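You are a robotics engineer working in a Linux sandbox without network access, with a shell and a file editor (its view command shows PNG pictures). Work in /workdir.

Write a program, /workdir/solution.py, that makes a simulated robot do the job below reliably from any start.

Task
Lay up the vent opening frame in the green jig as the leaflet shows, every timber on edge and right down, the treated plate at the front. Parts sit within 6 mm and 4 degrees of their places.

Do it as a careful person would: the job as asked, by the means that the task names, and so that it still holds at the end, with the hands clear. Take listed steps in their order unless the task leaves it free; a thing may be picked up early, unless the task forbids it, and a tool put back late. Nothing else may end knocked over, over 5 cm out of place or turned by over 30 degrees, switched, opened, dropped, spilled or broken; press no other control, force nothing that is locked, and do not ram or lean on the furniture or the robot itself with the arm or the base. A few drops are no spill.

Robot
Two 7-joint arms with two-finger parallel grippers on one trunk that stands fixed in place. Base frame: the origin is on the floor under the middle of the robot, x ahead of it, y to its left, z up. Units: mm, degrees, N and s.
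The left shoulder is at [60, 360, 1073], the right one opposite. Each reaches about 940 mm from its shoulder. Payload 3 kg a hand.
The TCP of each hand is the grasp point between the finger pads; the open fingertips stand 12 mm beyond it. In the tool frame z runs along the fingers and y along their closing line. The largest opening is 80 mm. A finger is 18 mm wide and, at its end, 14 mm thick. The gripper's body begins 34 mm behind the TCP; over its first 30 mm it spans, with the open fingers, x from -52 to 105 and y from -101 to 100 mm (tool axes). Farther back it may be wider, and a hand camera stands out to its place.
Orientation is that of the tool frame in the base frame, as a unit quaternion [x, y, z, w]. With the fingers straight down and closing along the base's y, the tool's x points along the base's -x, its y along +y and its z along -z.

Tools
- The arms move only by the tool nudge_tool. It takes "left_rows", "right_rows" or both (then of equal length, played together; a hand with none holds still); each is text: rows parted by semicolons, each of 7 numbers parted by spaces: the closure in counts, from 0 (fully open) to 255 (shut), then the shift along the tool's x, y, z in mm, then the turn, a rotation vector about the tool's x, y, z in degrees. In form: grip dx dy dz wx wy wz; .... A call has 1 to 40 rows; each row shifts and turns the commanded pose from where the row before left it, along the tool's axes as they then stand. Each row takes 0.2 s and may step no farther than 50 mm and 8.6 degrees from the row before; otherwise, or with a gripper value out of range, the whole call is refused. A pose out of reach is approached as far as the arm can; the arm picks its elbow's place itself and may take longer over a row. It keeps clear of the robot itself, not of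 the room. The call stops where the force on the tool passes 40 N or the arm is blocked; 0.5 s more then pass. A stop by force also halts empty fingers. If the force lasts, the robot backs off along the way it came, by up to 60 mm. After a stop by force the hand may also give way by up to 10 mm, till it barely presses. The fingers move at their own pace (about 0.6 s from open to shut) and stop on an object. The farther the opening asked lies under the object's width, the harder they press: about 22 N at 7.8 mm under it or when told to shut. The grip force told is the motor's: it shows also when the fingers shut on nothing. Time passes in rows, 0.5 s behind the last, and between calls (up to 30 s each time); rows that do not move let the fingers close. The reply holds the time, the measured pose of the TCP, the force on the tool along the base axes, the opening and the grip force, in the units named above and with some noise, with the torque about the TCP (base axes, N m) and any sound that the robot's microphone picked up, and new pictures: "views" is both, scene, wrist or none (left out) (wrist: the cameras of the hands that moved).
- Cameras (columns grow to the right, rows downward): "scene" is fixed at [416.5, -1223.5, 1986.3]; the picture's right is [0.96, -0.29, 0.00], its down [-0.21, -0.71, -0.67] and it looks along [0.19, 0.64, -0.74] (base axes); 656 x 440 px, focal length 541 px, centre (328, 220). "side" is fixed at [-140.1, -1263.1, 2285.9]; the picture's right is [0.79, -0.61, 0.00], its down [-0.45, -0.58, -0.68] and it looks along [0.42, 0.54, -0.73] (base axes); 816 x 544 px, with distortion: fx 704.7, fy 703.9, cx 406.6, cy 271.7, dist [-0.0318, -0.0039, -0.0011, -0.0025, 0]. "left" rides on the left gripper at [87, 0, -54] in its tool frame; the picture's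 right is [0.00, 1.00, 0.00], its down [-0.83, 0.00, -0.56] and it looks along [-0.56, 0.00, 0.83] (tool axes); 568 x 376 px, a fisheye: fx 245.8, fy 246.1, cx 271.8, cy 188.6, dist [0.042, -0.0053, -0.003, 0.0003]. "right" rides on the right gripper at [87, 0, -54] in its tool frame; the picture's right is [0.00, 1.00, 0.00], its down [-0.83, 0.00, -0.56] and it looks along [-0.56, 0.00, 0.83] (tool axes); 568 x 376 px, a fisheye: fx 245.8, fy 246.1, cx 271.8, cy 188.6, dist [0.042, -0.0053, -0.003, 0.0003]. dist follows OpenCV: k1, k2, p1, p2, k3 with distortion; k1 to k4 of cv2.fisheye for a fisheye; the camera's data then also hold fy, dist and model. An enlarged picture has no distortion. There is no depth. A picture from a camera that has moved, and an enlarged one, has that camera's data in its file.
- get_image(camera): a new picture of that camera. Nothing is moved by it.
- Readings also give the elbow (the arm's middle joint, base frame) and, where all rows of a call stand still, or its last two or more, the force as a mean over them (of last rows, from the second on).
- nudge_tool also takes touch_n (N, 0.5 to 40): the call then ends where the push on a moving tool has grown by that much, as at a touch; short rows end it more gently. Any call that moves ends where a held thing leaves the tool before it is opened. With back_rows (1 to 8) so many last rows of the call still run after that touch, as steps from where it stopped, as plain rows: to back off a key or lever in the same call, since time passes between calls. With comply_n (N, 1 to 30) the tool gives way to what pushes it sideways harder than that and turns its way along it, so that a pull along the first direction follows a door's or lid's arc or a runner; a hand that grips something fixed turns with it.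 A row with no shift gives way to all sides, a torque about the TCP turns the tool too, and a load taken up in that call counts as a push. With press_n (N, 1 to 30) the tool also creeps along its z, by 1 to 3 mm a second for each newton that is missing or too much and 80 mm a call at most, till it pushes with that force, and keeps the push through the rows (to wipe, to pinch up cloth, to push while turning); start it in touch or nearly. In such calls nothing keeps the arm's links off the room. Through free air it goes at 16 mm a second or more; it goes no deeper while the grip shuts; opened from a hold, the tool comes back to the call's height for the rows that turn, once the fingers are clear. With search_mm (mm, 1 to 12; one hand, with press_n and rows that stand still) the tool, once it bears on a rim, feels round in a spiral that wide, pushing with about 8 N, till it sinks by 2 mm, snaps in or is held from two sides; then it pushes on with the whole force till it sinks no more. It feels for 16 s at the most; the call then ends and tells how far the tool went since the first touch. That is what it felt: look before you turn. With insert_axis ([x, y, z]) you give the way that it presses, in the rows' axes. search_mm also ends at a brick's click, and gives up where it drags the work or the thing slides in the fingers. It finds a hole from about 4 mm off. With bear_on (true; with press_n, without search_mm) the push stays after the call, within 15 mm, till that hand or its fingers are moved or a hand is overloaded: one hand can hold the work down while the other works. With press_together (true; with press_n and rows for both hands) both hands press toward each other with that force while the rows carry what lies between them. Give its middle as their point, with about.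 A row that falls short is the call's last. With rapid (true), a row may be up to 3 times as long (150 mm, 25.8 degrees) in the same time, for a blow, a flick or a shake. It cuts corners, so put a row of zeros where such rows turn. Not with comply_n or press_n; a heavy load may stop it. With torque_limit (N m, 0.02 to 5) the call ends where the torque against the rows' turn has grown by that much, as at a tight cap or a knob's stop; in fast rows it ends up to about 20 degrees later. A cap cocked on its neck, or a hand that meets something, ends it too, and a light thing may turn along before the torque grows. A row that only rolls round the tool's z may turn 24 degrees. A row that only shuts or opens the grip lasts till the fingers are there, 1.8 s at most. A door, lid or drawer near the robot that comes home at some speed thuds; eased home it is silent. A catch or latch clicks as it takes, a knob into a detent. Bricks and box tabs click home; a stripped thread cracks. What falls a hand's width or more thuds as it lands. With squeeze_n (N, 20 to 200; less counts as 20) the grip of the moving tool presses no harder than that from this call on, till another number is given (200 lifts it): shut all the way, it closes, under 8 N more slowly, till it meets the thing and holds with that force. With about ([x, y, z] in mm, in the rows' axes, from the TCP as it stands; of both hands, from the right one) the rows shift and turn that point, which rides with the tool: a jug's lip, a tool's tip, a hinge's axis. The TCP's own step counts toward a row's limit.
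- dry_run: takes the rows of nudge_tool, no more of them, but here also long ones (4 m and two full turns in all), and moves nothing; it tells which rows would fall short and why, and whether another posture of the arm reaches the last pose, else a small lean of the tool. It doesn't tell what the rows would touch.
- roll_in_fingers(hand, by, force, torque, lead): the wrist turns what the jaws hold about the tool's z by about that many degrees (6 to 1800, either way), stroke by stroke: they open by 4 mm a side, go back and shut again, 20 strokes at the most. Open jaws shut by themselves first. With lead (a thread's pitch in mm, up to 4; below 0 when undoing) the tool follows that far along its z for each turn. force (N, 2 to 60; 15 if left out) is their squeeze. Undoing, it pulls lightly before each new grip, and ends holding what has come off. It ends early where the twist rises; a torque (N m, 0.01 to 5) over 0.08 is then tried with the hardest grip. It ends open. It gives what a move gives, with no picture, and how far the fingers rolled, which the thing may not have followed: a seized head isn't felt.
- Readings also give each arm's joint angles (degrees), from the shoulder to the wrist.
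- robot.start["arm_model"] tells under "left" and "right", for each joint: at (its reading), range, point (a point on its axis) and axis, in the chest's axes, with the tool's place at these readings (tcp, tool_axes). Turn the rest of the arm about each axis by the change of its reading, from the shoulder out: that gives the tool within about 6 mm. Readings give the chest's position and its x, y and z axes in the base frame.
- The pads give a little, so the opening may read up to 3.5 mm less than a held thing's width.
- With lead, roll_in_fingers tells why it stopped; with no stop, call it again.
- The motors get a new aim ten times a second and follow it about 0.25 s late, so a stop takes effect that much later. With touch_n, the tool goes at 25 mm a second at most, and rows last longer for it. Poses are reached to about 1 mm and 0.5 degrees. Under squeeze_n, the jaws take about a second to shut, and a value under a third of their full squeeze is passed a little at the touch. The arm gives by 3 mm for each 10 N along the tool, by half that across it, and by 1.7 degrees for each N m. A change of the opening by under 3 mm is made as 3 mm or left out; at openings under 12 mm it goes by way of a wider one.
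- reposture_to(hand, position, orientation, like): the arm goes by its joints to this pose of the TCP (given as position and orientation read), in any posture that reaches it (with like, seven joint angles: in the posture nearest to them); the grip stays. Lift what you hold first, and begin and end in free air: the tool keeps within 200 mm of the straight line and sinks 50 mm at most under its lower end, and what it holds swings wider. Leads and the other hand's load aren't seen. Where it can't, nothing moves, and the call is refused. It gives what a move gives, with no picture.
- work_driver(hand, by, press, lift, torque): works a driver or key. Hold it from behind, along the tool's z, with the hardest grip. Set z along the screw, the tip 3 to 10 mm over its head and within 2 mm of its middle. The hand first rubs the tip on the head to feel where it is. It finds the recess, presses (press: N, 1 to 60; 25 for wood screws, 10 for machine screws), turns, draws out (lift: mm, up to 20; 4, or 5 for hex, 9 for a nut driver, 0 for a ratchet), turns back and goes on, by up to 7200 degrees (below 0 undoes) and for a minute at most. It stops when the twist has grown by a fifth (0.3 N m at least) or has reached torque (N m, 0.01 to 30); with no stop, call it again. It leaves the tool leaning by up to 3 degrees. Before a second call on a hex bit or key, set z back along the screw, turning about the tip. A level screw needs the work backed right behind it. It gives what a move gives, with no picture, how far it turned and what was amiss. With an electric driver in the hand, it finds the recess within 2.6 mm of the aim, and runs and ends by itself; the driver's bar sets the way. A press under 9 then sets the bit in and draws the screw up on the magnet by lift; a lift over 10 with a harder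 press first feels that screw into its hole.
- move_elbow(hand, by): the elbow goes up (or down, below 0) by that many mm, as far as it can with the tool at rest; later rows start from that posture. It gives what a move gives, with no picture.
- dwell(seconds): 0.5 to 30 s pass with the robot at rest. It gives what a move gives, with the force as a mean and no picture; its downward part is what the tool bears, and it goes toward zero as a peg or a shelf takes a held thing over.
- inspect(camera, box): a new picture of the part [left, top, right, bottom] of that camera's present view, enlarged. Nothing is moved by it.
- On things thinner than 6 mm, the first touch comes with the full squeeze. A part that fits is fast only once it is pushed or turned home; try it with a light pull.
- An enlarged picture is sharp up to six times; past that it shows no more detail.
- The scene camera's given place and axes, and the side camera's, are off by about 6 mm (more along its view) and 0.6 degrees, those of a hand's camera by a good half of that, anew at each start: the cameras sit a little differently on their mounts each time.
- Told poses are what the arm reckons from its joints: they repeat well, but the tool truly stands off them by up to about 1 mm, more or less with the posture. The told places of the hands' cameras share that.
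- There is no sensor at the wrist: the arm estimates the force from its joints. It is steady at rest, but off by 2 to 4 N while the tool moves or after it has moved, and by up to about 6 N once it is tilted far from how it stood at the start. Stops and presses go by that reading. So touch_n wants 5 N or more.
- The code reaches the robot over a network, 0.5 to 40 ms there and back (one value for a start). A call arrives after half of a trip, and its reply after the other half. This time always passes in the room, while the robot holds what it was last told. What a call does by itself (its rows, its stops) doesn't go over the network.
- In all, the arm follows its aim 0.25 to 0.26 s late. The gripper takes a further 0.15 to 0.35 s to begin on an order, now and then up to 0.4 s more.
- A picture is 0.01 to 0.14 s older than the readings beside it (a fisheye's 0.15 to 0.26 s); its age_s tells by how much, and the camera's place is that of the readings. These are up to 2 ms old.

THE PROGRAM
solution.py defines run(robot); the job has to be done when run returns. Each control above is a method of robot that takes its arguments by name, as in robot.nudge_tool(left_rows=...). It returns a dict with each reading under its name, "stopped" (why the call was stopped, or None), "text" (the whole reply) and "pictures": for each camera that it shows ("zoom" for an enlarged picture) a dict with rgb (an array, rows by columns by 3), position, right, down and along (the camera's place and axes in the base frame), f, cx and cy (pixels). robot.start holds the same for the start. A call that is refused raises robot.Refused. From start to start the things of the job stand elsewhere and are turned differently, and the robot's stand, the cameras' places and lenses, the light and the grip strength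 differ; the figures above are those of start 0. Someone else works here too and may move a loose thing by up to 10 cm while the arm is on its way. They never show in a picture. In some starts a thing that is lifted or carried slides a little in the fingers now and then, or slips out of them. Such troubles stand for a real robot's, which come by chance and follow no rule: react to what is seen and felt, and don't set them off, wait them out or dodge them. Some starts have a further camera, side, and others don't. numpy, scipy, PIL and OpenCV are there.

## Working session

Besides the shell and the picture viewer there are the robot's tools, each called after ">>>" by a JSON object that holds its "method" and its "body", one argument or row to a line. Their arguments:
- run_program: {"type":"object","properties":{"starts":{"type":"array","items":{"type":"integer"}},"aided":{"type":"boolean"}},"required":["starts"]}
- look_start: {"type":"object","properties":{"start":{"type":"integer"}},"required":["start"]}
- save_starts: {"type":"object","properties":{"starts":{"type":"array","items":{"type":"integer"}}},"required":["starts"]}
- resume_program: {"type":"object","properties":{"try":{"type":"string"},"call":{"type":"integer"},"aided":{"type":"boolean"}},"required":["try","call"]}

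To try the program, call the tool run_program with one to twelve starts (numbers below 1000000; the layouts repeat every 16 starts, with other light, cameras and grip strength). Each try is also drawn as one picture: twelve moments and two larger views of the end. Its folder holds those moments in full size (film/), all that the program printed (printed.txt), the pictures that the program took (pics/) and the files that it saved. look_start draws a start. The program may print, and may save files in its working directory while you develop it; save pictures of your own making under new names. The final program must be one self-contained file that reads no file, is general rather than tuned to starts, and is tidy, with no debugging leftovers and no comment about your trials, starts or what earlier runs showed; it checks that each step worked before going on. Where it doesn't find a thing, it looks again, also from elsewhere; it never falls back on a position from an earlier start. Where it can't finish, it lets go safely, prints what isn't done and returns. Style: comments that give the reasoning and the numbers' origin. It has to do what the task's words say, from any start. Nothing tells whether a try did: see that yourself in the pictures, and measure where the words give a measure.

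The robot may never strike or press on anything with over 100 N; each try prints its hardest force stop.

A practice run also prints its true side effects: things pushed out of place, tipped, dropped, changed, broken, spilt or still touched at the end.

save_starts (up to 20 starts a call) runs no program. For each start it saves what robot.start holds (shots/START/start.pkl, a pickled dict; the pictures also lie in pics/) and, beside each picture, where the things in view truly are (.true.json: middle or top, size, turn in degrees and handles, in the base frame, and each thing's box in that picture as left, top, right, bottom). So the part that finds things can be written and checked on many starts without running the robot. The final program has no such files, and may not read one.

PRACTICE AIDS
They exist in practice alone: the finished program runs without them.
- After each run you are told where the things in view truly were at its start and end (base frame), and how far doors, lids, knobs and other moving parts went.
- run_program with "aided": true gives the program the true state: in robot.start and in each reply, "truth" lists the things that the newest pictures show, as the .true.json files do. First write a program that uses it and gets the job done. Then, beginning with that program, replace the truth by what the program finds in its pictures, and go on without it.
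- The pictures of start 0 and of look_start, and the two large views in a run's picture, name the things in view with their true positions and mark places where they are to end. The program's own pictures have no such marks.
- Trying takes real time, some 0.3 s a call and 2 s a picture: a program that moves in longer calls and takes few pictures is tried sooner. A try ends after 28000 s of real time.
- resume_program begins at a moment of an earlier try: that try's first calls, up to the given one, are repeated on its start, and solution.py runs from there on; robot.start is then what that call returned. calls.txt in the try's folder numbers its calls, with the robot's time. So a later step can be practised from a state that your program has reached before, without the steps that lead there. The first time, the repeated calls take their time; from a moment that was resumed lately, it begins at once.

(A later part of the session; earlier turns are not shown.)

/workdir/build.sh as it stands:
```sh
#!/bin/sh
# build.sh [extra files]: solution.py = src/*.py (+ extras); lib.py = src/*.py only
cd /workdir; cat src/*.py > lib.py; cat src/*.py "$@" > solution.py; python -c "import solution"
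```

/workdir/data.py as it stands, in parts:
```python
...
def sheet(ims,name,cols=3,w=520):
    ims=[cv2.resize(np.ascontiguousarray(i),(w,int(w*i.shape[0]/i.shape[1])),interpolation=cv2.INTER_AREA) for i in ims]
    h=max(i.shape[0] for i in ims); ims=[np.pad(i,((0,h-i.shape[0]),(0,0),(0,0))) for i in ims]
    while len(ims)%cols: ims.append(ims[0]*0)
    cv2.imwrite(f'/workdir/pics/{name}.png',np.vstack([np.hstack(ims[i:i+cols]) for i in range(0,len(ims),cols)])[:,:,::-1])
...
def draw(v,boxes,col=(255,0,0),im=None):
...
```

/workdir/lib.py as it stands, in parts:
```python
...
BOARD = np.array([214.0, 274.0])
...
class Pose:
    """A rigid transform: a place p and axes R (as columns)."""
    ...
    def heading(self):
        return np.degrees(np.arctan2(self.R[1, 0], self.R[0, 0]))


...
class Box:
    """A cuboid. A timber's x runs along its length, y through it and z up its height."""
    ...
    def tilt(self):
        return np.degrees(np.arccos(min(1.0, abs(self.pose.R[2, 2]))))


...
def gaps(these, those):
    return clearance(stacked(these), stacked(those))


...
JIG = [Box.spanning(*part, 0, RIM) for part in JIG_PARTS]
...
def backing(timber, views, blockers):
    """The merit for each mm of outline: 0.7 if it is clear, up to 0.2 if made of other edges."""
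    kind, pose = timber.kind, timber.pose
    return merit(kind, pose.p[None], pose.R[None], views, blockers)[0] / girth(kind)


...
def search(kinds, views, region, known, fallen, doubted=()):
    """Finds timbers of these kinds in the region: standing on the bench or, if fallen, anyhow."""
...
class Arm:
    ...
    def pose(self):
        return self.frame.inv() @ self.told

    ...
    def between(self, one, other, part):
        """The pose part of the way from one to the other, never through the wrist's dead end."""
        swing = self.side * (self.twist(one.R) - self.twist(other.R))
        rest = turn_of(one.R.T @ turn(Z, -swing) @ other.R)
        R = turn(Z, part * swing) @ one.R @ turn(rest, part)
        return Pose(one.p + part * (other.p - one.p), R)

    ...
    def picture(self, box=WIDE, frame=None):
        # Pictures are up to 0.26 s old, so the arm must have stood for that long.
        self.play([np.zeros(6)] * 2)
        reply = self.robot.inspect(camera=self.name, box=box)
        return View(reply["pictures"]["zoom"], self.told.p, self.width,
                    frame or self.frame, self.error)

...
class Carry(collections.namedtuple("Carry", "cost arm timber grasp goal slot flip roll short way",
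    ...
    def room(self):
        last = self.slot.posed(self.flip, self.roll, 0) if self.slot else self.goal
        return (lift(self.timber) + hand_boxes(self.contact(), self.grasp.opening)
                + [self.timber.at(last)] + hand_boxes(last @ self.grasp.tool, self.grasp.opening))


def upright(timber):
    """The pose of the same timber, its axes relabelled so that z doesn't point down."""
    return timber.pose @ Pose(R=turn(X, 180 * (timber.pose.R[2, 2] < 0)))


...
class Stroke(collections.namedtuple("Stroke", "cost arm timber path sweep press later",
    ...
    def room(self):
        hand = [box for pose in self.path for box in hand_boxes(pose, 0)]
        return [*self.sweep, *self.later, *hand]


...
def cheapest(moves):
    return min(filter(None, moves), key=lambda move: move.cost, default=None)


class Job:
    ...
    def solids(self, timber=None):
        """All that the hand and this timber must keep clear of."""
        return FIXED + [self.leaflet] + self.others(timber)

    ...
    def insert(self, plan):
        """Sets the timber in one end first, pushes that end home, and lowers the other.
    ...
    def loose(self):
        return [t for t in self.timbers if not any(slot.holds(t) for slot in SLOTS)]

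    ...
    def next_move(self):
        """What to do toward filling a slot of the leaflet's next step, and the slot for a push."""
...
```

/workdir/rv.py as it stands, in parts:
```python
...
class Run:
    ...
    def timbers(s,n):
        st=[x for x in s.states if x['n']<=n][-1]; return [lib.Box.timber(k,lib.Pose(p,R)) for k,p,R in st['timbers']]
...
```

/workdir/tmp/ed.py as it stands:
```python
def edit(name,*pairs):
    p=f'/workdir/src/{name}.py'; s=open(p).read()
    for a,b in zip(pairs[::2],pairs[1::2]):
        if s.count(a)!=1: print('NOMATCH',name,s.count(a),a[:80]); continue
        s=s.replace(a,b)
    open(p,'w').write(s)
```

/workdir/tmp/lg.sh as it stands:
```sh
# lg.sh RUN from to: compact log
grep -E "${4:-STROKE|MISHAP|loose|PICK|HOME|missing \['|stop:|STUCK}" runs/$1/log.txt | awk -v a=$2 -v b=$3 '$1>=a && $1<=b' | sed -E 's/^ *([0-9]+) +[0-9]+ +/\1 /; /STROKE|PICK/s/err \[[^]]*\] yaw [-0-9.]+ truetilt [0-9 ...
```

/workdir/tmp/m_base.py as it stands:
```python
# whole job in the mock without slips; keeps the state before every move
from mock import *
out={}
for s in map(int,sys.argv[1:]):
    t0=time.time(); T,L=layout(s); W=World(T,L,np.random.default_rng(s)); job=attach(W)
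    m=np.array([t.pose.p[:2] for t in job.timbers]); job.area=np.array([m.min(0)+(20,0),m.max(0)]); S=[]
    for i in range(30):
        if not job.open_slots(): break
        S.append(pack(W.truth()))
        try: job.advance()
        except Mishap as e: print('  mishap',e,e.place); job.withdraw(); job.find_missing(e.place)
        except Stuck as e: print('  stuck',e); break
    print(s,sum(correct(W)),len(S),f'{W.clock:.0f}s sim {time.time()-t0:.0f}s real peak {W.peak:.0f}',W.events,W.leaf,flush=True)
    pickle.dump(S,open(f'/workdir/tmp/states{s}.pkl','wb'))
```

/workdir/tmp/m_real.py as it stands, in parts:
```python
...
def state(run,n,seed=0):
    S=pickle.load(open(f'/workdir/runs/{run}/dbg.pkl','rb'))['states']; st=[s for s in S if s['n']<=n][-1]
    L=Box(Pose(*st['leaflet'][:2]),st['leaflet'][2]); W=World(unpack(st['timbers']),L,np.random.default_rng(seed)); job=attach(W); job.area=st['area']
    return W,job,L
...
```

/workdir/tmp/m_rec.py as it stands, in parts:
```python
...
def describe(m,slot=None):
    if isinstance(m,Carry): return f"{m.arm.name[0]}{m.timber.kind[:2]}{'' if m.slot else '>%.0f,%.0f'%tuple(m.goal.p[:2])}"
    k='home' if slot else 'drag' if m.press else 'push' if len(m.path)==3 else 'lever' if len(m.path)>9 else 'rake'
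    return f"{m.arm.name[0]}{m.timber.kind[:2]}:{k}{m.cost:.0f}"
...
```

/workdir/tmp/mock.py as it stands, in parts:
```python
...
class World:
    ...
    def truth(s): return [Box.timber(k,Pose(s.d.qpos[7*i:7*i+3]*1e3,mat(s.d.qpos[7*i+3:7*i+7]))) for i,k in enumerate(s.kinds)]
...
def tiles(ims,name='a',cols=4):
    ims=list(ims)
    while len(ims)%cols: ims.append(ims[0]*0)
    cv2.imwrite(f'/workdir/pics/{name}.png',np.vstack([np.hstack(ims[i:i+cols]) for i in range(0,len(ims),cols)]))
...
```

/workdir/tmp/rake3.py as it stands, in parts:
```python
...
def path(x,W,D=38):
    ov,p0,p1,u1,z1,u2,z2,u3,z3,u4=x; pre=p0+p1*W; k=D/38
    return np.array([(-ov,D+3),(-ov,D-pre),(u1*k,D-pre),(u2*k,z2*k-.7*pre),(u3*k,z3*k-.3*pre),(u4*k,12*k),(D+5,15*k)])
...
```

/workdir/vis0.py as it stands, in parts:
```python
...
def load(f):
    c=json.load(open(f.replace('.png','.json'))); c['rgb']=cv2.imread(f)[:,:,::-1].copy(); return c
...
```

```bash
cd /workdir; cat > tmp/t4.py <<'E'
import sys; sys.path.insert(0,'/workdir')
import numpy as np, lib, rv, cv2
from lib import *; from data import sheet,draw
np.set_printoptions(suppress=True,linewidth=200,precision=1)
r=rv.Run('046_start70'); V=r.between(102,122); T=r.timbers(102); st=r.states[-1]; L=Box(Pose(*st['leaflet'][:2]),st['leaflet'][2])
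print([ (t['name'],t['centre'],t['yaw'],t['tilt']) for t in V[-1].truth if 'crip' in t['name'] or 'leaf' in t['name']])
region = Box(Pose((100,322,140)), (380, 380, 165))
for known in ([L]+T,T):
    F=search(['cripple'],V,region,known,True); print([(t.pose.p,t.tilt(),backing(t,V,JIG+T),gaps([t],[L])) for t in F])
sheet([draw(v,[L]+F) for v in V],'a',3,420)
E
OMP_NUM_THREADS=1 python tmp/t4.py
```

```text
[('cripple block', [963.0, 164.0, 835.0], 75.0, 90), ('cripple block', [596.0, -461.0, 844.0], -1.0, 0), ('cripple block', [505.0, -478.0, 844.0], 1.0, 0)]
[]
[(array([252.5, 314.7,  17. ]), np.float64(89.9999999999971), np.float64(0.9792405906347368), array([[-11.8]]))]
```

View /workdir/pics/a.png

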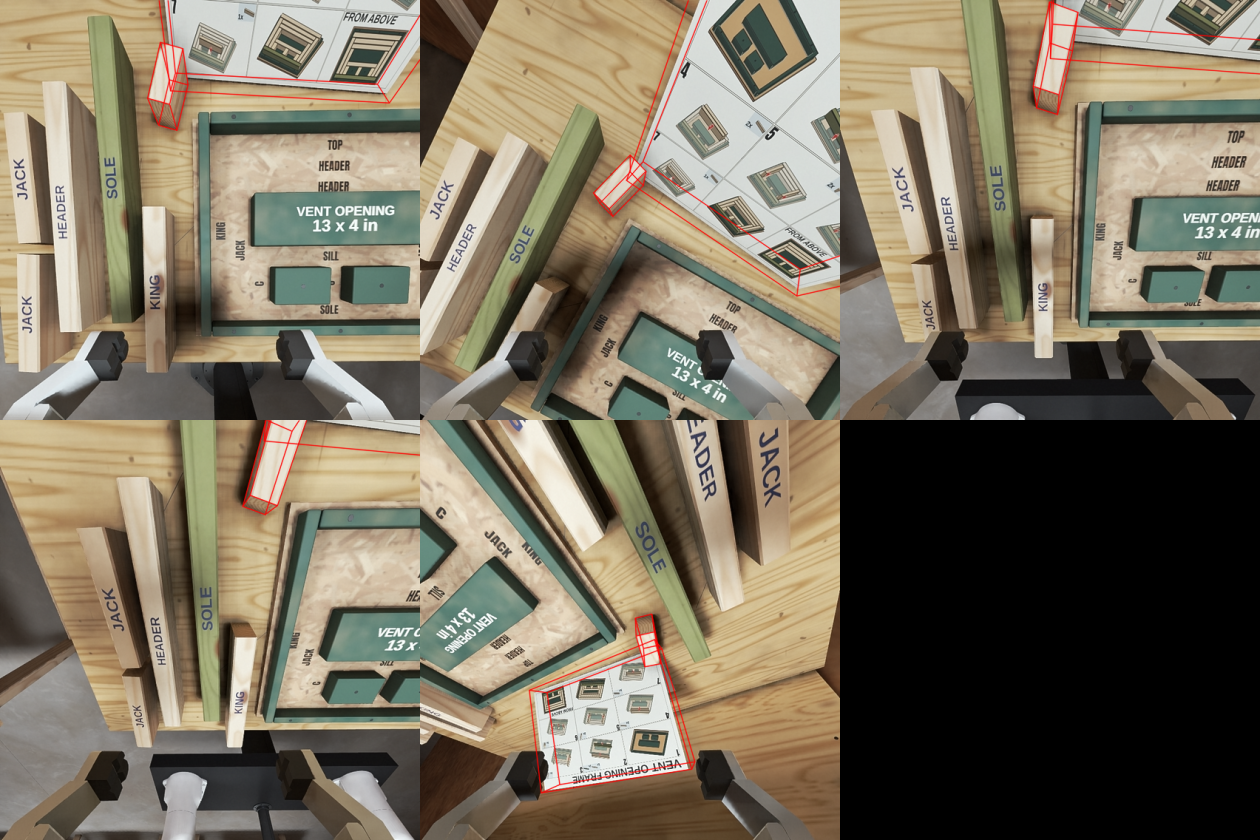

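```bash
cd /workdir/tmp; cat > e1.py <<'E'
from ed import edit
edit('g_job',
'''            known = [self.leaflet, *self.timbers]
''','''            # The leaflet's drawings mustn't pass for timbers, but a timber may touch its rim.
            known = [Box(self.leaflet.pose, self.leaflet.half - (0, 25, 25)), *self.timbers]
''')
E
python e1.py; cd ..; ./build.sh; cat src/f_plan.py src/f_strokes.py; cat tmp/m_real.py
```

```text
# ---------------------------------------------------------------- planning

DIP = 12.0                      # how deep an end is set in before it is pushed home
SHORT = 27.0                    # room for an open finger between a timber and its neighbour
LEANS = range(-30, 31, 5)       # of a hand that grips, about its closing line
DEPTHS = (18, 12, 8, 4)         # of its TCP under the top of the timber
HEADROOM = 24.0                 # under a carried timber, which may slide in the fingers


class Slot:
    """A timber's place in the jig, and the way into it.

    The end that points toward goes in first, at the height entry, where the timber first
    meets something; it is then aside by so many mm from the wall that it comes to lie beside.
    """

    def __init__(self, step, kind, x, y, toward, beside, entry, aside):
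        self.step, self.kind, self.toward, self.beside = step, kind, toward, beside
        self.entry, self.aside = entry, aside
        self.sideways = np.cross(Z, toward)
        self.box = Box.timber(kind, Pose((x, y, HIGH / 2), axes_from(toward, self.sideways)))
        self.shaft = Box(self.box.pose.shifted(HIGH * Z), self.box.half + (0, 0, HIGH - 5))
        # Leading by two dips keeps the other end a dip clear. A cripple's far end is free.
        self.tilt = 0.0 if kind == "cripple" else np.degrees(2 * DIP / LENGTH[kind])
        self.home = toward if kind == "cripple" else beside     # the way in which it can slide

    def posed(self, flip, roll, height, along=0.0, across=0.0, tilt=0.0):
        """The timber on its way in. It rolls toward the robot where the arm is too short."""
        foot = self.box.pose.p * (1, 1, 0)
        pose = self.box.pose @ Pose(R=turn(Z, flip))
        pose = pose.turned(Y, -roll, foot - X * THICK / 2)
        pose = pose.turned(self.sideways, tilt, foot + self.toward * self.box.half[0] + Z * DIP)
        return pose.shifted(Z * height + along * self.toward + across * self.beside)

    def holds(self, timber):
        """Whether the timber sits here: within 6 mm and 4 degrees, less what the eye may err."""
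        seat = self.box.pose.inv() @ timber.pose
        return (timber.kind == self.kind and np.linalg.norm(seat.p) < 5
                and abs(np.diag(seat.R)).min() > np.cos(np.radians(3))
                and timber.heights()[1] < HIGH + 4)

    def lacks(self, timber):
        """How far the timber has yet to slide to be home; 0 if that wouldn't bring it here."""
        way = self.box.pose.p - timber.pose.p
        short = way @ self.home
        aligned = abs(np.diag(self.box.pose.R.T @ timber.pose.R)).min() > np.cos(np.radians(15))
        near = 0 < short < 60 and np.linalg.norm(way - short * self.home) < 7
        return short if timber.kind == self.kind and aligned and near else 0


# In the leaflet's order. The places follow from the jig, with 1 mm of play at every joint.
SLOTS = [Slot(1, "sole plate", -162, 0, Y, -X, RIM, 0),
         Slot(2, "top plate", 162, 0, -Y, X, RIM, 3),
         Slot(3, "king stud", 0, -222, -X, -Y, HIGH, 3),
         Slot(3, "king stud", 0, 222, -X, Y, HIGH, 3),
         Slot(4, "header", 123, 0, -Y, X, HIGH, 4),
         Slot(5, "header", 84, 0, -Y, X, HIGH, 4),
         Slot(6, "jack stud", -39, 183, -X, Y, HIGH, 4),
         Slot(6, "jack stud", -39, -183, -X, -Y, HIGH, 4),
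         Slot(7, "cripple", -107, 144, -X, Y, HIGH, 4),
         Slot(7, "cripple", -107, -144, -X, -Y, HIGH, 4),
         Slot(8, "cripple", -107, 0, -X, 0 * Y, HIGH, 0),
         Slot(9, "sill", -52, 0, -Y, -X, HIGH, 4)]
FRAME = [slot.box for slot in SLOTS]

Grasp = collections.namedtuple("Grasp", "cost tool opening")   # the tool in the timber's frame


class Carry(collections.namedtuple("Carry", "cost arm timber grasp goal slot flip roll short way",
                                   defaults=(None, 0, 0, 0, None))):
    """A timber is lifted, and taken to above its slot or to a free spot."""

    def contact(self):
        return self.timber.pose @ self.grasp.tool

    def end(self):
        return self.goal.p

    def room(self):
        last = self.slot.posed(self.flip, self.roll, 0) if self.slot else self.goal
        return (lift(self.timber) + hand_boxes(self.contact(), self.grasp.opening)
                + [self.timber.at(last)] + hand_boxes(last @ self.grasp.tool, self.grasp.opening))


def upright(timber):
    """The pose of the same timber, its axes relabelled so that z doesn't point down."""
    return timber.pose @ Pose(R=turn(X, 180 * (timber.pose.R[2, 2] < 0)))


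def face_up(timber):
    """In the timber's frame, axes whose z stands on the face to grip it from, and its size in them.

    That is its top edge, but a cripple fits the jaws however it lies.
    """
    axis = abs(timber.pose.R[2]).argmax() if timber.kind == "cripple" else 2
    axes = np.roll(np.eye(3), axis - 2, 0) @ turn(X, 180 * (timber.pose.R[2, axis] < 0))
    return Pose(R=axes), abs(axes.T) @ timber.half


def lift(timber):
    """The room that it takes to lift the timber."""
    return [timber.shifted(height * Z) for height in (12, 40, 80)]


def grasps(arm, timber, solids, leans=LEANS):
    """The grasps by which the arm can lift the timber, cheapest first.

    A deep grip from straight above the middle is best. Leaning the hand and gripping off the
    middle gain reach.
    """
    face, half = face_up(timber)
    up = (timber.pose @ face).R[:, 2]
    if up[2] < 0.55 or gaps(lift(timber), solids).min() < -4:
        return []
    found = []
    for across in np.flatnonzero(half[:2] < 38):
        width, length = 2 * half[across], 2 * half[1 - across]
        # The pads hold about 0.12 N m against swinging.
        offsets = [u for u in (0, -10, 10, -20, 20, -28, 28)
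                   if abs(u) * LENGTH[timber.kind] * WEIGHT < 90 and abs(u) < length / 2 - 12]
        options = []
        for spin, lean, depth, offset in itertools.product((0, 180), leans, DEPTHS, offsets):
            tool = (face @ Pose(R=turn(Z, 90 * (1 - across) + spin))
                    @ Pose((offset, 0, half[2] - depth), DOWN @ turn(Y, lean)))
            pose = timber.pose @ tool
            if pose.R[2, 2] < -0.6 and arm.reaches(pose) and arm.reaches(pose.shifted(70 * Z)):
                cost = 0.4 * abs(lean) + 18 - depth + 4 * max(12 - depth, 0) + 0.6 * abs(offset)
                options.append((cost + 0.1 * (width - THICK), tool, pose, pose.shifted(35 * up)))
        for play in (14, 9, 6):
            if not options:
                break
            opening = min(width + play, 80)
            costs, tools, poses, before = zip(*options)
            room = np.minimum(hand_room(poses, opening, solids), hand_room(before, opening, solids))
            # The fingers' backs may ease a neighbour aside by a little, but their tips must fit.
            free = (room > (0.5, 0.5, -3, -3, 3, 3, 3, 3, 3)).all(1)
            free &= hand_room(poses, opening, [timber])[:, 4:].min(1) > 3
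            found += [Grasp(costs[i] + 0.5 * (14 - play) + 3 * max(4 - room[i, 2:4].min(), 0),
                            tools[i], opening) for i in np.flatnonzero(free)]
            options = list(itertools.compress(options, ~free))
    return sorted(found, key=lambda grasp: grasp.cost)


def release_height(tool, solids, opening):
    """How far above this pose the hand must stay, as its fingers don't fit between timbers."""
    free = hand_room([tool.shifted(h * Z) for h in range(45)], opening, solids).min(1) > 2
    return free.argmax() if free.any() else np.inf


def effort(arm, timber, grasp, goal):
    """The cost of a grasp, and of carrying and turning the timber with it."""
    first, last = (arm.twist((pose @ grasp.tool).R) for pose in (timber.pose, goal))
    return (grasp.cost + 0.1 * abs(first - last) + 0.02 * abs(first)
            + 0.1 * np.linalg.norm(goal.p - timber.pose.p)
            + 0.03 * np.linalg.norm(goal.p - arm.shoulder))


def into_slot(arm, timber, options, slot, solids):
    """The plans that take the timber straight to the slot, if that is free.

    Where a neighbour leaves no room for a finger, the timber is stood a finger's width short
    of its place, to be pushed home. Where there is no room for that either, its neighbours
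    guide it down the last bit.
    """
    if gaps([slot.shaft], solids).min() < -4:
        return
    slides = gaps([slot.shaft.shifted(-SHORT * slot.home)], solids).min() > -4
    for grasp, flip in itertools.product(options, (0, 180)):
        opening = min(round(timber.at(Pose()).extent(grasp.tool.R[:, 1])) + 10, 80)
        for short, roll in itertools.product((0, SHORT)[:1 + slides],
                                             (0, 3, 6, 9, 12) if slot.toward[1] else (0,)):
            above, rest = (slot.posed(flip, roll, *place).shifted(-short * slot.home) for place in
                           ((slot.entry + HEADROOM + 5, -4, -slot.aside, slot.tilt), (0,)))
            if arm.reaches(above @ grasp.tool) and arm.reaches(rest @ grasp.tool):
                drop = release_height(rest @ grasp.tool, solids, opening)
                if drop < (1 if slides else 30):
                    cost = effort(arm, timber, grasp, above) + 1.5 * roll + 0.5 * drop + 0.7 * short
                    yield Carry(cost, arm, timber, grasp, above, slot, flip, roll, short)
                    break


def free_spots(timber, solids, area, helper):
    """Where the timber could be put down, each with a price; the nearer the helper arm the less.

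    They lie on the bench beside the jig. If that is full, the vent block serves as a shelf.
    """
    face, half = face_up(timber)
    (x0, y0), (x1, y1) = area
    headings = (0, -15, 15, -30, 30, 90)
    places = [((x, y, BENCH), heading) for x in np.arange(x0, x1, 20) for y in np.arange(y0, y1, 15)
              for heading in headings if abs(y) > BOARD[1] + 30] + [((16, 0, RIM), 90)]
    spots = [timber.at(Pose(foot + half[2] * Z, turn(Z, heading)) @ face.inv())
             for foot, heading in places]
    things = [solid for solid in solids if solid is not TABLE]
    room = np.concatenate([gaps(spots[i:i + 500], things).min(1)
                           for i in range(0, len(spots), 500)])
    room[-1] = gaps(spots[-1:], [solid for solid in solids if solid not in FIXED]).min()
    # Within 740 mm of its shoulder, an arm takes a timber from straight above.
    middles = np.array([spot.pose.p for spot in spots])
    prices = 2 * np.maximum(np.linalg.norm((middles - helper.shoulder)[:, :2], axis=1) - 740, 0)
    prices += 2 * np.maximum(35 - room, 0)
    prices += 1.5 * np.maximum(x0 + 100 - middles[:, 0], 0)     # a fall there may end on the floor
    prices[-1] += 150
    order = np.argsort(prices + 0.1 * np.linalg.norm(middles - timber.pose.p, axis=1))
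    return [(prices[i], spots[i]) for i in order if room[i] > 14]


def onto_spots(arm, timber, options, spots, solids):
    """The best few plans that put the timber down, for each of up to 20 well separated spots."""
    def plans(price, spot):
        for grasp, flip in itertools.product(options[:12], (0, 180)):
            over = 180 * ((spot.pose @ grasp.tool).R[2, 2] > 0)     # the held end goes on top
            goal = spot.pose.turned(Z, flip, spot.pose.p) @ Pose(R=turn(X, over))
            down = goal @ grasp.tool
            if (down.R[2, 2] < -0.55 and arm.reaches(down) and arm.reaches(down.shifted(130 * Z))
                    and hand_room([down], grasp.opening, solids).min() > 4):
                yield Carry(price + effort(arm, timber, grasp, goal), arm, timber, grasp, goal)

    found = {}
    for price, spot in spots:
        cell = (*np.rint(spot.pose.p / 50), *np.rint(1.5 * spot.pose.R[0]))
        if len(found) < 20 and cell not in found and (some := list(plans(price, spot))):
            found[cell] = sorted(some, key=lambda plan: plan.cost)[:3]
    return sum(found.values(), [])


def route(arm, timber, tool, goal, solids):
    """The timber's poses from where it is to above the goal, as low as is safe.

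    It turns before it travels if it can: across the rows it has the most to rest on. To
    swing clear of the leaflet it may first have to be drawn toward the robot. One from the
    front goes inward first, so that it wouldn't fall off the bench.
    """
    def raised(pose, level):
        return pose.shifted(Z * max(level - timber.at(pose).heights()[0], 0))

    def clear(one, other):
        tools = [arm.between(one @ tool, other @ tool, part) for part in np.linspace(0, 1, 25)]
        sagging = [timber.at((t @ tool.inv()).shifted((9 - HEADROOM) * Z)) for t in tools]
        return (all(map(arm.reaches, tools)) and gaps(sagging, solids).min() > 8
                and hand_room(tools, width, solids).min() > 8)

    width = round(timber.at(Pose()).extent(tool.R[:, 1]))
    lowest = max(timber.heights()[0] + HEADROOM, BENCH + 2 * HEADROOM)
    levels = {round(max(solid.heights()[1] + HEADROOM, lowest)) for solid in solids}
    pulls = {min(timber.pose.p[0] + 90, 0), 0, 70, 140}
    ways = [(level + max(0.8 * pull, 0.1 * pull) + part, level, pull, part)
            for level, pull, part in itertools.product(levels, pulls, (0, 0.5, 1))]
    for _, level, pull, part in sorted(ways):
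        start, end = raised(timber.pose, level), raised(goal, level)
        back = start.shifted(-pull * X)
        middle = raised(Pose([*(back.p + part * (end.p - back.p))[:2], 0], end.R), level)
        if clear(back, middle) and clear(middle, end) and (not pull or clear(start, back)):
            return start, back, middle, end
    return None


# ---------------------------------------------------------------- strokes of the shut fingers

# One fingertip holds on wood with a friction of 1.0, but two side by side jostle and slip.
# So the hand always slants a little toward one of them.
SLANTS = (-8, 8, -16, 16, -24, 24)


class Stroke(collections.namedtuple("Stroke", "cost arm timber path sweep press later",
                                    defaults=(None, ()))):
    """The fingers go down to the path's first pose, feel for the timber at its second, and go on.

    The sweep shows the timber on its way. With press, they keep pushing down with so many N.
    Later is the room for the move that this one prepares.
    """

    def contact(self):
        return self.path[1]

    def end(self):
        return self.sweep[-1].pose.p

    def room(self):
        hand = [box for pose in self.path for box in hand_boxes(pose, 0)]
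        return [*self.sweep, *self.later, *hand]


@functools.lru_cache(None)
def fingertip(lean, slant, spin, edge):
    """The tool's pose with the front (edge 1) or back (-1) of its shut tips at the origin.

    The hand leans toward x by lean, and toward y by slant.
    """
    R = turn(Y, lean) @ turn(X, -slant) @ DOWN
    return Pose(-R @ (-9 * edge, -14 * np.sign(-slant), TIP), R @ turn(Z, spin))


def first_free(arm, timber, options, solids):
    """Of (cost, frame, points, tip), the paths with reach and room enough, cheapest first."""
    for cost, frame, points, tip in sorted(options, key=lambda option: option[0]):
        places, R = frame.apply(points + tip.p), frame.R @ tip.R
        places = np.vstack([places, places[[0, -1]] + 30 * Z, places[[0, -1]] + 70 * Z])
        if arm.reaches(Pose(places, R)):
            path = [Pose(place, R) for place in places]
            if hand_room(path[:1], 0, [timber]).min() > 2 and hand_room(path, 0, solids).min() > 2:
                yield cost, path[:-4]


class Section:
    """A fallen timber, seen along the edge over which it is to be tipped up.

    In the frame of that edge, x points outward, away from the timber, and z up. The timber
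    has a roll of 0 when it lies flat, and of 90 when it stands.
    """

    def __init__(self, timber, side):
        R = timber.pose.R
        along, through, inward = R[:, 0], R[:, 1] * np.sign(R[2, 1]), side * R[:, 2]
        self.timber, self.reach = timber, timber.half[0]
        out, up = unit(np.cross(along, Z)), unit(Z - along * along[2])
        out *= -np.sign(out @ inward)
        self.frame = Pose(timber.pose.p - (HIGH * inward + THICK * through) / 2,
                          axes_from(out, np.cross(up, out)))
        self.roll = np.degrees(np.arcsin(inward @ up))

    def rolled(self, roll, wall=np.inf):
        """The flat timber's frame at this roll. Against a wall, its edge slides inward."""
        return Pose(X * min(wall - THICK * np.sin(np.radians(roll)), 0), turn(Y, roll))

    def sweep(self, wall=np.inf):
        flat = (self.frame @ self.rolled(self.roll)).inv() @ self.timber.pose
        return [self.timber.at((self.frame @ self.rolled(roll, wall) @ flat).shifted(3 * Z))
                for roll in np.linspace(self.roll, 90, 5)[1:]]

    def leeway(self, x, z, way, solids):
        """How far this line along the timber can go, till both its halves are borne."""
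        ys, steps = np.linspace(-1, 1, 41) * (self.reach - 3), np.arange(-4, 45, 2)
        points = lattice([x], ys, [z])[:, None] + steps[:, None] * way
        met = (distances(self.frame.apply(points.reshape(-1, 3)), solids) < 0).reshape(len(ys), -1)
        free = np.where(met.any(1), steps[met.argmax(1)] - 1, 200)
        # It comes to rest on the pair of points that leaves its middle the least way.
        (one, other), (first, second) = (np.meshgrid(a[:18], a[-18:]) for a in (ys, free))
        return max(((first * other - second * one) / (other - one)).min(), 0)

    def places(self, most):
        """Where along the timber the fingers may work, and how they may slant, with the cost."""
        return [(0.12 * abs(y) + 0.6 * abs(slant) - 5, y * Y, slant)
                for y in np.linspace(-most, most, 9) * (self.reach - 20) for slant in SLANTS]

    def rakes(self, sink):
        """The tips press on the upper face by its outer edge, and draw that down and outward.

        They follow the edge's arc, inside it so as to bear on it, till the timber falls onto
        its edge at a roll of 70 degrees; it comes up between the gripper's body and the camera.
        The path comes from a model of the section, with an arm that gives 0.5 mm a newton.
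        An edge that doesn't rest on anything first sinks by so much.
        """
        press = 3 + 1.2 * WEIGHT * LENGTH[self.timber.kind]
        touch = self.rolled(self.roll + 0.8 * sink).apply((-8, 0, THICK))
        arc = [(x, 0, z - part * press)
               for x, z, part in ((5, 38, 1), (15, 31, 0.7), (18, 22, 0.3), (16, 12, 0))]
        points = np.array([touch + (14 + sink) * Z, touch, touch - press * Z,
                           *(point for point in arc if point[0] > touch[0] + 2),
                           (THICK + 5, 0, 15)]) - sink * Z
        return [(cost, self.frame, points + aside, fingertip(8, slant, 0, -1))
                for cost, aside, slant in self.places(0.6)]

    def levers(self, wall):
        """The tips take the inner side up along its arc.

        They get under its corner if that is high enough. Otherwise they lift it by friction,
        bearing on the side by 3 mm, or by 5 where it lies flat.
        """
        steps = [(part, self.rolled(self.roll + part * (85 - self.roll), wall))
                 for part in np.linspace(0, 1, 8)]
        bear = 3 if self.roll > 20 else 5
        side = [pose.apply((bear * (1 - 0.4 * part) - HIGH, 0, THICK - 14 + min(12 * part, 4)))
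                for part, pose in steps]
        under = [pose.apply((1 - HIGH, 0, 1)) + (3.5, 0, 3 * part - 10) for part, pose in steps]
        options = []
        for extra, arc, lead in ((12, side, bear), (0, under, 1.5))[:1 + (self.roll > 25)]:
            touch = arc[0] - lead * X
            points = np.array([touch - 5 * X, touch, *arc, arc[-1] + (-3, 0, 15)])
            options += [(extra + cost + 0.4 * abs(lean - 10), self.frame, points + aside,
                         fingertip(-lean, slant, spin, 1))
                        for cost, aside, slant in self.places(0.95)
                        for lean in (4, 10, 20, 30) for spin in (0, 180)]
        return options


def tippings(arm, timber, solids):
    """The strokes that stand a fallen timber up; the less sure, the more they cost.

    A rake wants free room on the outer side, and something there to land on. A lever wants a
    wall on that side, unless the timber is already a third of the way up.
    """
    for section in (Section(timber, side) for side in (-1, 1)):
        if not -10 < section.roll < 84:
            continue
        x, _, z = section.rolled(section.roll).apply((0, 0, THICK - CHAMFER))
        gap = section.leeway(x, max(z - 5, 12), X, solids)
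        ways = []
        if section.roll < 50:
            sink, land = (section.leeway(x, 0, -Z, solids) for x in (-2, THICK - 8))
            squeeze = max(-gaps(section.sweep(), solids).min() - 3, 0)
            doubt = min(2 * sink, 60) + min(1.5 * abs(land - sink), 50)
            doubt += 3 * squeeze + 20 * (squeeze > 0)
            ways.append((doubt, section.rakes(min(sink, 16)), section.sweep()))
        if gap < 5 or section.roll > 22:
            squeeze = max(-gaps(section.sweep(x + gap), solids).min() - 4, 0)
            doubt = 10 * (section.roll < 20) + (gap >= 5) * max(70 - 1.5 * section.roll, 0)
            doubt += 4 * squeeze
            ways.append((doubt, section.levers(x + gap), section.sweep(x + gap)))
        for doubt, options, sweep in ways:
            for cost, path in itertools.islice(first_free(arm, timber, options, solids), 4):
                yield Stroke(doubt + cost, arm, timber, path, sweep)


def pushes(arm, timber, way, travel, solids):
    """The strokes that push a standing timber so far from behind, as low as the hand can."""
    face = timber.half[abs(way @ timber.pose.R).argmax()]
    frame = Pose(np.append(timber.pose.p[:2], timber.heights()[0]) - way * face,
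                 axes_from(way, np.cross(Z, way)))
    options = [(height + 3 * lean + abs(aside), frame, lattice((-7, 0, travel), [aside], [height]),
                fingertip(-lean, 0, spin, 1))
               for height in range(20, 70, 4) for lean in (0, 8, 16)
               for aside in (0, 6, -6) for spin in (0, 180)]
    for cost, path in itertools.islice(first_free(arm, timber, options, solids), 1):
        yield Stroke(cost / 4, arm, timber, path, [timber.shifted(travel * way)])


def drags(arm, timber, way, travel, solids):
    """The strokes that drag a timber so far by pressing on its upper face.

    The tips hold on wood with a friction of 1.0, and wood on the bench with 0.43.
    """
    axis = abs(timber.pose.R[2]).argmax()
    up = timber.pose.R[:, axis] * np.sign(timber.pose.R[2, axis])
    parts = (0, -0.5, 0.5, -0.85, 0.85) if abs(way @ timber.pose.R[:, 0]) > 0.7 else (0,)
    options = []
    for part, heading, lean, slant in itertools.product(
            parts, (0, 90, 180, 270), (0, -15, 15, -30, 30), SLANTS[:2]):
        top = timber.pose.apply(X * part * (timber.half[0] - 20)) + up * timber.half[axis]
        frame = Pose(top, turn(Z, timber.pose.heading() + heading))
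        points = np.array([14 * Z, 0 * Z, travel * way]) @ frame.R
        tip = fingertip(lean, slant, 0, np.sign(lean))
        options.append((20 * abs(part) + 0.5 * abs(lean), frame, points, tip))
    for cost, path in itertools.islice(first_free(arm, timber, options, solids), 1):
        yield Stroke(cost, arm, timber, path, [timber.shifted(travel * way)],
                     4 + 1.5 * WEIGHT * LENGTH[timber.kind])


def shifts(timber, solids):
    """The ways, along and across the timber, and the distances by which it is free to slide."""
    for heading in (0, 90, 180, 270):
        way = turn(Z, timber.pose.heading() + heading) @ X
        if heading % 180 == 0:      # with one end propped up, it slides up over its prop
            along = timber.pose.R[:, 0] * np.sign(way @ timber.pose.R[:, 0])
            way = along if along[2] > 0 else way
        travels = np.arange(4, 170, 4)
        slid = [timber.shifted(travel * way + 4 * Z) for travel in travels]
        blocked = gaps(slid, solids).min(1) < -1
        most = travels[blocked.argmax()] - 2 if blocked.any() else 160
        for travel in {min(travel, most) for travel in (20, 45, 80, 160)}:
            if travel > 4:
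                yield way, travel
# a state of a real run, continued in the mock:  m_real.py RUN CALL [moves] [film]
from mock import *
from m_rec import describe
import traceback
def state(run,n,seed=0):
    S=pickle.load(open(f'/workdir/runs/{run}/dbg.pkl','rb'))['states']; st=[s for s in S if s['n']<=n][-1]
    L=Box(Pose(*st['leaflet'][:2]),st['leaflet'][2]); W=World(unpack(st['timbers']),L,np.random.default_rng(seed)); job=attach(W); job.area=st['area']
    return W,job,L
if __name__=='__main__':
    W,job,L=state(sys.argv[1],int(sys.argv[2])); film=[]; nm=job.next_move
    def next_move():
        t0=time.time(); mv=nm()
        if mv[0]:
            print(describe(*mv),f'pat {job.patience} {time.time()-t0:.0f}s',flush=True)
            film.append(picture(W.truth(),L,mv[0].timber.pose.p[:2]*(0.5,1),span=750,size=400,label=describe(*mv),extra=hand_boxes(mv[0].contact(),0 if isinstance(mv[0],Stroke) else 50)[:2]))
        return mv
    job.next_move=next_move
    for i in range(int(sys.argv[3]) if len(sys.argv)>3 else 6):
        if not job.open_slots(): break
        try: job.advance()
        except Mishap as e: print('!',e); job.withdraw(); job.find_missing(e.place)
        except Stuck as e: print('STUCK',e); break
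    print(sum(correct(W)),W.events); tiles(film[:12],cols=min(4,len(film)))
```

```bash
cd /workdir; sh tmp/lg.sh 046_start69 0 9999 'MISHAP|loose|STUCK|PICK|STROKE|HOME' | cut -c1-150 | head -70
```

```text
88 PICK left sole plate [58 411 26] h-0 t0 d18 L0 u0 o52 r0 -> slot [-162 -2 123]
118 PICK right top plate [22 -412 26] h177 t0 d18 L10 u0 o47 r9 -> slot [151 2 125]
150 PICK left king stud [-76 326 26] h5 t0 d18 L0 u0 o52 r0 -> slot [0 219 174]
182 PICK right king stud [118 -341 26] h178 t0 d18 L-5 u0 o52 r0 -> slot [0 -219 174]
198 MISHAP FORCED drop [1 -219 175]
218 loose king stud [42 -348 23] h168 t77 err [-0 0 1] yaw 0 truetilt 78
218 loose cripple [-121 -373 1] h-35 t90 err [-1 0 -0] yaw 0 truetilt 90
218 PICK right header [-4 -479 26] h0 t0 d18 L0 u0 o52 r0 -> bench [-153 353 26]
239 PICK right cripple [-194 -344 26] h0 t0 d18 L0 u0 o52 r0 -> bench [-53 -471 26]
256 PICK right cripple [-52 -472 26] h-15 t0 d18 L0 u0 o52 r0 -> bench [-53 -471 26]
269 MISHAP FORCED drop [-54 -472 74]
287 loose king stud [42 -349 23] h168 t80 err [-1 -0 1] yaw 0 truetilt 78
287 loose cripple [-121 -373 1] h-35 t90 err [-1 0 -0] yaw 0 truetilt 90
287 loose cripple [-54 -472 26] h-15 t0 err [-1 -0 0] yaw -0 truetilt 0
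287 STROKE right rake cost 23 king stud [42 -349 23] h168 t80 from [58 -402 50] to [45 -452 27]
320 loose cripple [-121 -373 1] h-35 t90 err [-0 0 -0] yaw 0 truetilt 90
320 loose king stud [43 -341 21] h165 t80 err [-0 0 0] yaw -0 truetilt 78
320 STROKE right rake cost 39 king stud [43 -341 21] h165 t80 from [117 -407 46] to [101 -459 24]
353 loose cripple [-121 -373 1] h-35 t90 err [-0 0 -0] yaw 0 truetilt 90
353 loose king stud [43 -338 22] h166 t88 err [-0 -0 1] yaw 0 truetilt 90
353 STROKE right rake cost 30 king stud [43 -338 22] h166 t88 from [9 -379 58] to [-6 -427 35]
386 loose cripple [-122 -375 1] h-36 t90 err [-1 0 -0] yaw -0 truetilt 90
386 loose king stud [54 -340 20] h-13 t77 err [-1 -0 0] yaw -0 truetilt 75
386 PICK right cripple [-54 -472 26] h-15 t0 d18 L0 u0 o80 r0 -> bench [-73 -486 26]
398 MISHAP FORCED drop [-74 -488 74]
418 loose cripple [-122 -374 1] h-36 t90 err [-1 0 -0] yaw -0 truetilt 90
418 loose king stud [54 -340 20] h-13 t77 err [-2 -0 0] yaw -0 truetilt 75
418 loose cripple [-68 -466 26] h0 t0 err [-0 -0 0] yaw -1 truetilt 0
418 PICK right cripple [-68 -466 26] h0 t0 d18 L0 u0 o80 r0 -> bench [-73 -486 26]
434 PICK right cripple [-72 -487 26] h0 t0 d18 L0 u0 o80 r0 -> bench [-73 -486 26]
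451 PICK right cripple [-73 -486 26] h0 t0 d18 L0 u0 o80 r0 -> bench [-73 -486 26]
468 PICK right cripple [-72 -487 26] h0 t0 d18 L-4 u0 o80 r0 -> bench [-73 -486 26]
485 PICK right cripple [-73 -487 26] h0 t0 d18 L0 u0 o80 r0 -> bench [-93 -486 26]
502 PICK right cripple [-93 -487 26] h0 t0 d18 L0 u0 o80 r0 -> bench [-73 -486 26]
519 PICK right cripple [-72 -487 26] h0 t0 d18 L0 u0 o80 r0 -> bench [-113 -471 26]
536 PICK right sill [-62 -547 26] h176 t0 d18 L0 u0 o52 r0 -> bench [-73 -546 26]
557 PICK right sill [-72 -547 26] h165 t0 d18 L0 u0 o52 r0 -> bench [-73 -546 26]
578 PICK right sill [-72 -546 26] h165 t0 d18 L-5 u0 o52 r0 -> bench [-73 -546 26]
599 PICK right sill [-73 -547 26] h165 t0 d18 L0 u0 o52 r0 -> bench [-113 -546 26]
620 PICK right sill [-112 -546 26] h165 t0 d18 L0 u0 o52 r0 -> bench [-73 -546 26]
641 PICK right sill [-73 -546 26] h165 t0 d18 L5 u0 o52 r0 -> bench [-113 -546 26]
662 PICK right sill [-113 -547 26] h165 t0 d18 L-5 u0 o52 r0 -> bench [-73 -546 26]
683 PICK right sill [-74 -547 26] h165 t0 d18 L-5 u0 o52 r0 -> bench [-133 -546 26]
704 PICK right sill [-133 -546 26] h165 t0 d18 L0 u0 o52 r0 -> bench [-113 -546 26]
725 PICK right sill [-113 -547 26] h165 t0 d18 L5 u0 o52 r0 -> bench [-113 -546 26]
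746 PICK right sill [-113 -547 26] h165 t0 d18 L-5 u0 o52 r0 -> bench [-133 -546 26]
767 PICK right sill [-132 -546 26] h165 t0 d18 L0 u10 o52 r0 -> bench [-173 -516 26]
788 PICK right sill [-172 -517 26] h165 t0 d18 L0 u0 o52 r0 -> bench [-73 -546 26]
809 PICK right sill [-72 -547 26] h165 t0 d18 L-5 u-10 o52 r0 -> bench [-173 -516 26]
830 PICK right sill [-172 -516 26] h-15 t0 d18 L0 u0 o52 r0 -> bench [-73 -546 26]
851 PICK right cripple [-112 -472 26] h-15 t0 d18 L0 u0 o80 r0 -> bench [16 0 82]
868 PICK right sill [-73 -546 26] h-15 t0 d18 L0 u0 o52 r0 -> bench [-13 -546 26]
891 PICK right sill [-12 -547 26] h-15 t0 d18 L0 u0 o52 r0 -> bench [-33 -546 26]
914 PICK right sill [-33 -546 26] h-15 t0 d18 L0 u0 o52 r0 -> bench [-73 -516 26]
937 STROKE right drag cost 78 king stud [54 -340 20] h-13 t77 from [59 -324 52] to [53 -323 53]
975 loose cripple [-122 -374 1] h-36 t90 err [2 0 -0] yaw -1 truetilt 90
975 loose king stud [51 -339 20] h-13 t77 err [-0 -0 0] yaw -0 truetilt 75
975 loose cripple [17 -0 82] h-89 t0 err [-0 -0 -0] yaw 0 truetilt 0
975 PICK right sill [-72 -516 26] h-30 t0 d18 L0 u0 o52 r0 -> bench [-73 -531 26]
997 STROKE right drag cost 89 king stud [51 -339 20] h-13 t77 from [56 -323 53] to [134 -341 53]
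1037 loose cripple [-122 -374 1] h-36 t90 err [4 3 -0] yaw -0 truetilt 90
1037 loose cripple [17 -0 82] h-89 t0 err [-0 -0 -0] yaw 0 truetilt 0
1037 loose king stud [110 -356 1] h-11 t90 err [-0 -0 -0] yaw 0 truetilt 90
1037 STROKE right rake cost -0 king stud [110 -356 1] h-11 t90 from [113 -404 32] to [102 -454 9]
1076 loose cripple [-127 -378 1] h-36 t90 err [-0 -0 -0] yaw -0 truetilt 90
1076 loose cripple [17 -0 82] h-89 t0 err [-0 -0 -0] yaw 0 truetilt 0
1076 loose king stud [101 -398 26] h167 t0 err [-0 -0 0] yaw 0 truetilt 180
1076 PICK right king stud [101 -398 26] h167 t0 d18 L0 u0 o52 r0 -> slot [0 -219 174]
1110 PICK right cripple [17 -0 82] h-89 t0 d18 L0 u0 o52 r0 -> bench [6 -351 26]
1126 PICK right header [-152 353 26] h0 t0 d18 L0 u0 o52 r0 -> slot [92 1 174]
```

```bash
cd /workdir/tmp; cat > m_why.py <<'E'
from m_real import *
import lib
W,job,L=state(sys.argv[1],int(sys.argv[2]))
S=pickle.load(open(f'/workdir/runs/{sys.argv[1]}/dbg.pkl','rb'))['states']
for t in job.timbers: t.pose=upright(t)
for t in job.loose(): print('  ',t.kind,t.pose.p.round(),round(t.pose.heading()),round(t.tilt()))
print(job.area)
so=job.solve; depth=[0]
def solve(timbers,slots,keep,busy=(),*a):
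    f=sys._getframe(1).f_locals
    print(' '*depth[0],'solve',[(t.kind,t.pose.p.round()[:2].tolist()) for t in timbers],len(slots),'for',describe(f['move'],None) if 'gone' in f else '', [round(gaps([t],f['move'].room()).min()) for t in timbers] if 'gone' in f else '',f['move'].cost if 'gone' in f else '',flush=True)
    depth[0]+=2; r=so(timbers,slots,keep,busy,*a); depth[0]-=2; return r
job.solve=solve
for job.patience in (50,95,200):
    t0=time.time(); mv=job.next_move(); print(job.patience,mv[0] and describe(*mv),round(time.time()-t0))
    if mv[0]: break
tiles([picture(W.truth(),L,(0,0),span=1400,size=800)],cols=1)
E
export OMP_NUM_THREADS=1; (timeout 500 python m_why.py 046_start69 386 > o1.txt 2>&1 &) ; timeout 500 python m_why.py 046_start64 305; cat o1.txt
```

```text
   header [  28. -499.   27.] 1 0
   sill [  66. -581.   26.] 176 0
   cripple [-113. -325.   26.] -1 0
   cripple [-203. -329.   27.] 16 0
   header [ 53. 493.  26.] 3 0
   jack stud [-100.  606.   27.] 160 0
   king stud [-10. 363.  24.] 171 72
   cripple [132. 405.   1.] 158 90
   jack stud [-183.  544.   26.] -180 0
[[-184. -581.]
 [ 123.  606.]]
 solve [('king stud', [-10.0, 363.0])] 1 for   
   solve [('cripple', [132.0, 405.0]), ('header', [53.0, 493.0])] 0 for lki:drag0 [-13, -12] 0.0
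50 lhe>76,604 3
   sill [ -61. -547.   27.] 177 0
   header [-22. 499.  26.] 179 0
   jack stud [-109.  596.   26.] 176 0
   jack stud [223. 579.  27.] 176 0
   cripple [133. 344.  26.] 178 0
   cripple [-122. -375.    1.] -36 90
   header [-152.  354.   27.] 0 0
   cripple [ -54. -472.   26.] -15 0
   king stud [  55. -340.   20.] -13 77
[[-173. -547.]
 [ 222.  597.]]
 solve [('king stud', [55.0, -340.0])] 1 for   
   solve [('cripple', [-122.0, -375.0])] 0 for rki:drag0 [-18] 0.0
   solve [('cripple', [-122.0, -375.0]), ('cripple', [-54.0, -472.0])] 0 for rki:drag0 [-18, 6] 0.0
50 rcr>-73,-487 2
```

```bash
cd /workdir/tmp; cat > e1.py <<'E'
from ed import edit
edit('g_job',
'''        for gone in sets:
            for method in (self.direct, self.indirect):
                move = cheapest(method(t, slots, [s for s in self.solids(t) if s not in gone], keep)
                                for t in timbers if t not in gone)
                if move and gone:
                    move = self.solve(gone, [], keep + move.room(), [*busy, move.timber])
                if move:
                    return move
        return None
''','''        wedged = set()          # those for which no way out has been found
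        for gone, method in itertools.product(sets, (self.direct, self.indirect)):
            move = wedged.isdisjoint(gone) and cheapest(
                method(t, slots, [s for s in self.solids(t) if s not in gone], keep)
                for t in timbers if t not in gone)
            if move and gone:
                # One that hinders from outside the move's room mustn't end up where it is now.
                room = move.room() + [t for t in gone if gaps([t], move.room()).min() > 10]
                move = self.solve(gone, [], keep + room, [*busy, move.timber])
                wedged.update(gone)
            if move:
                return move
        return None
''',
'''        self.area = np.array([middles.min(0) + (20, 0), middles.max(0)])
''','''        # The bench bears wherever a timber's middle was, and as far back as the jig goes.
        self.area = np.array([middles.min(0) + (20, 0), np.maximum(middles.max(0), (BOARD[0], 0))])
''')
E
python e1.py; cd ..; ./build.sh; cd tmp; sed -i "s/job.area=st\['area'\]/job.area=np.array([st['area'][0],np.maximum(st['area'][1],(214,0))])/" m_real.py; grep -n area mock.py m_rec.py m_base.py; export OMP_NUM_THREADS=1; (timeout 550 python m_real.py 046_start69 218 10 > o1.txt 2>&1 &) ; timeout 550 python m_real.py 046_start64 305 10; sleep 20; cat o1.txt
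```

```text
m_rec.py:11:    m=np.array([t.pose.p[:2] for t in T0]); job.area=np.array([m.min(0)+(20,0),m.max(0)]); out=[]
m_base.py:6:    m=np.array([t.pose.p[:2] for t in job.timbers]); job.area=np.array([m.min(0)+(20,0),m.max(0)]); S=[]
lhe>76,604 pat 50 3s
lki:drag55 pat 200 1s
! a timber isn't where it was
lki:drag68 pat 200 1s
lki:rake41 pat 50 0s
lki pat 50 1s
rhe pat 50 1s
rhe:home12 pat 50 0s
lhe>-144,349 pat 50 1s
rhe pat 50 1s
lja pat 50 2s
7 []
rhe>-153,353 pat 50 4s
rki:drag69 pat 200 1s
! a timber isn't where it was
rki:rake4 pat 50 0s
rki:rake27 pat 50 0s
rki pat 50 1s
rhe pat 50 3s
rhe:home12 pat 50 0s
lhe>-153,353 pat 50 1s
rhe pat 50 1s
lja pat 50 2s
7 []
```

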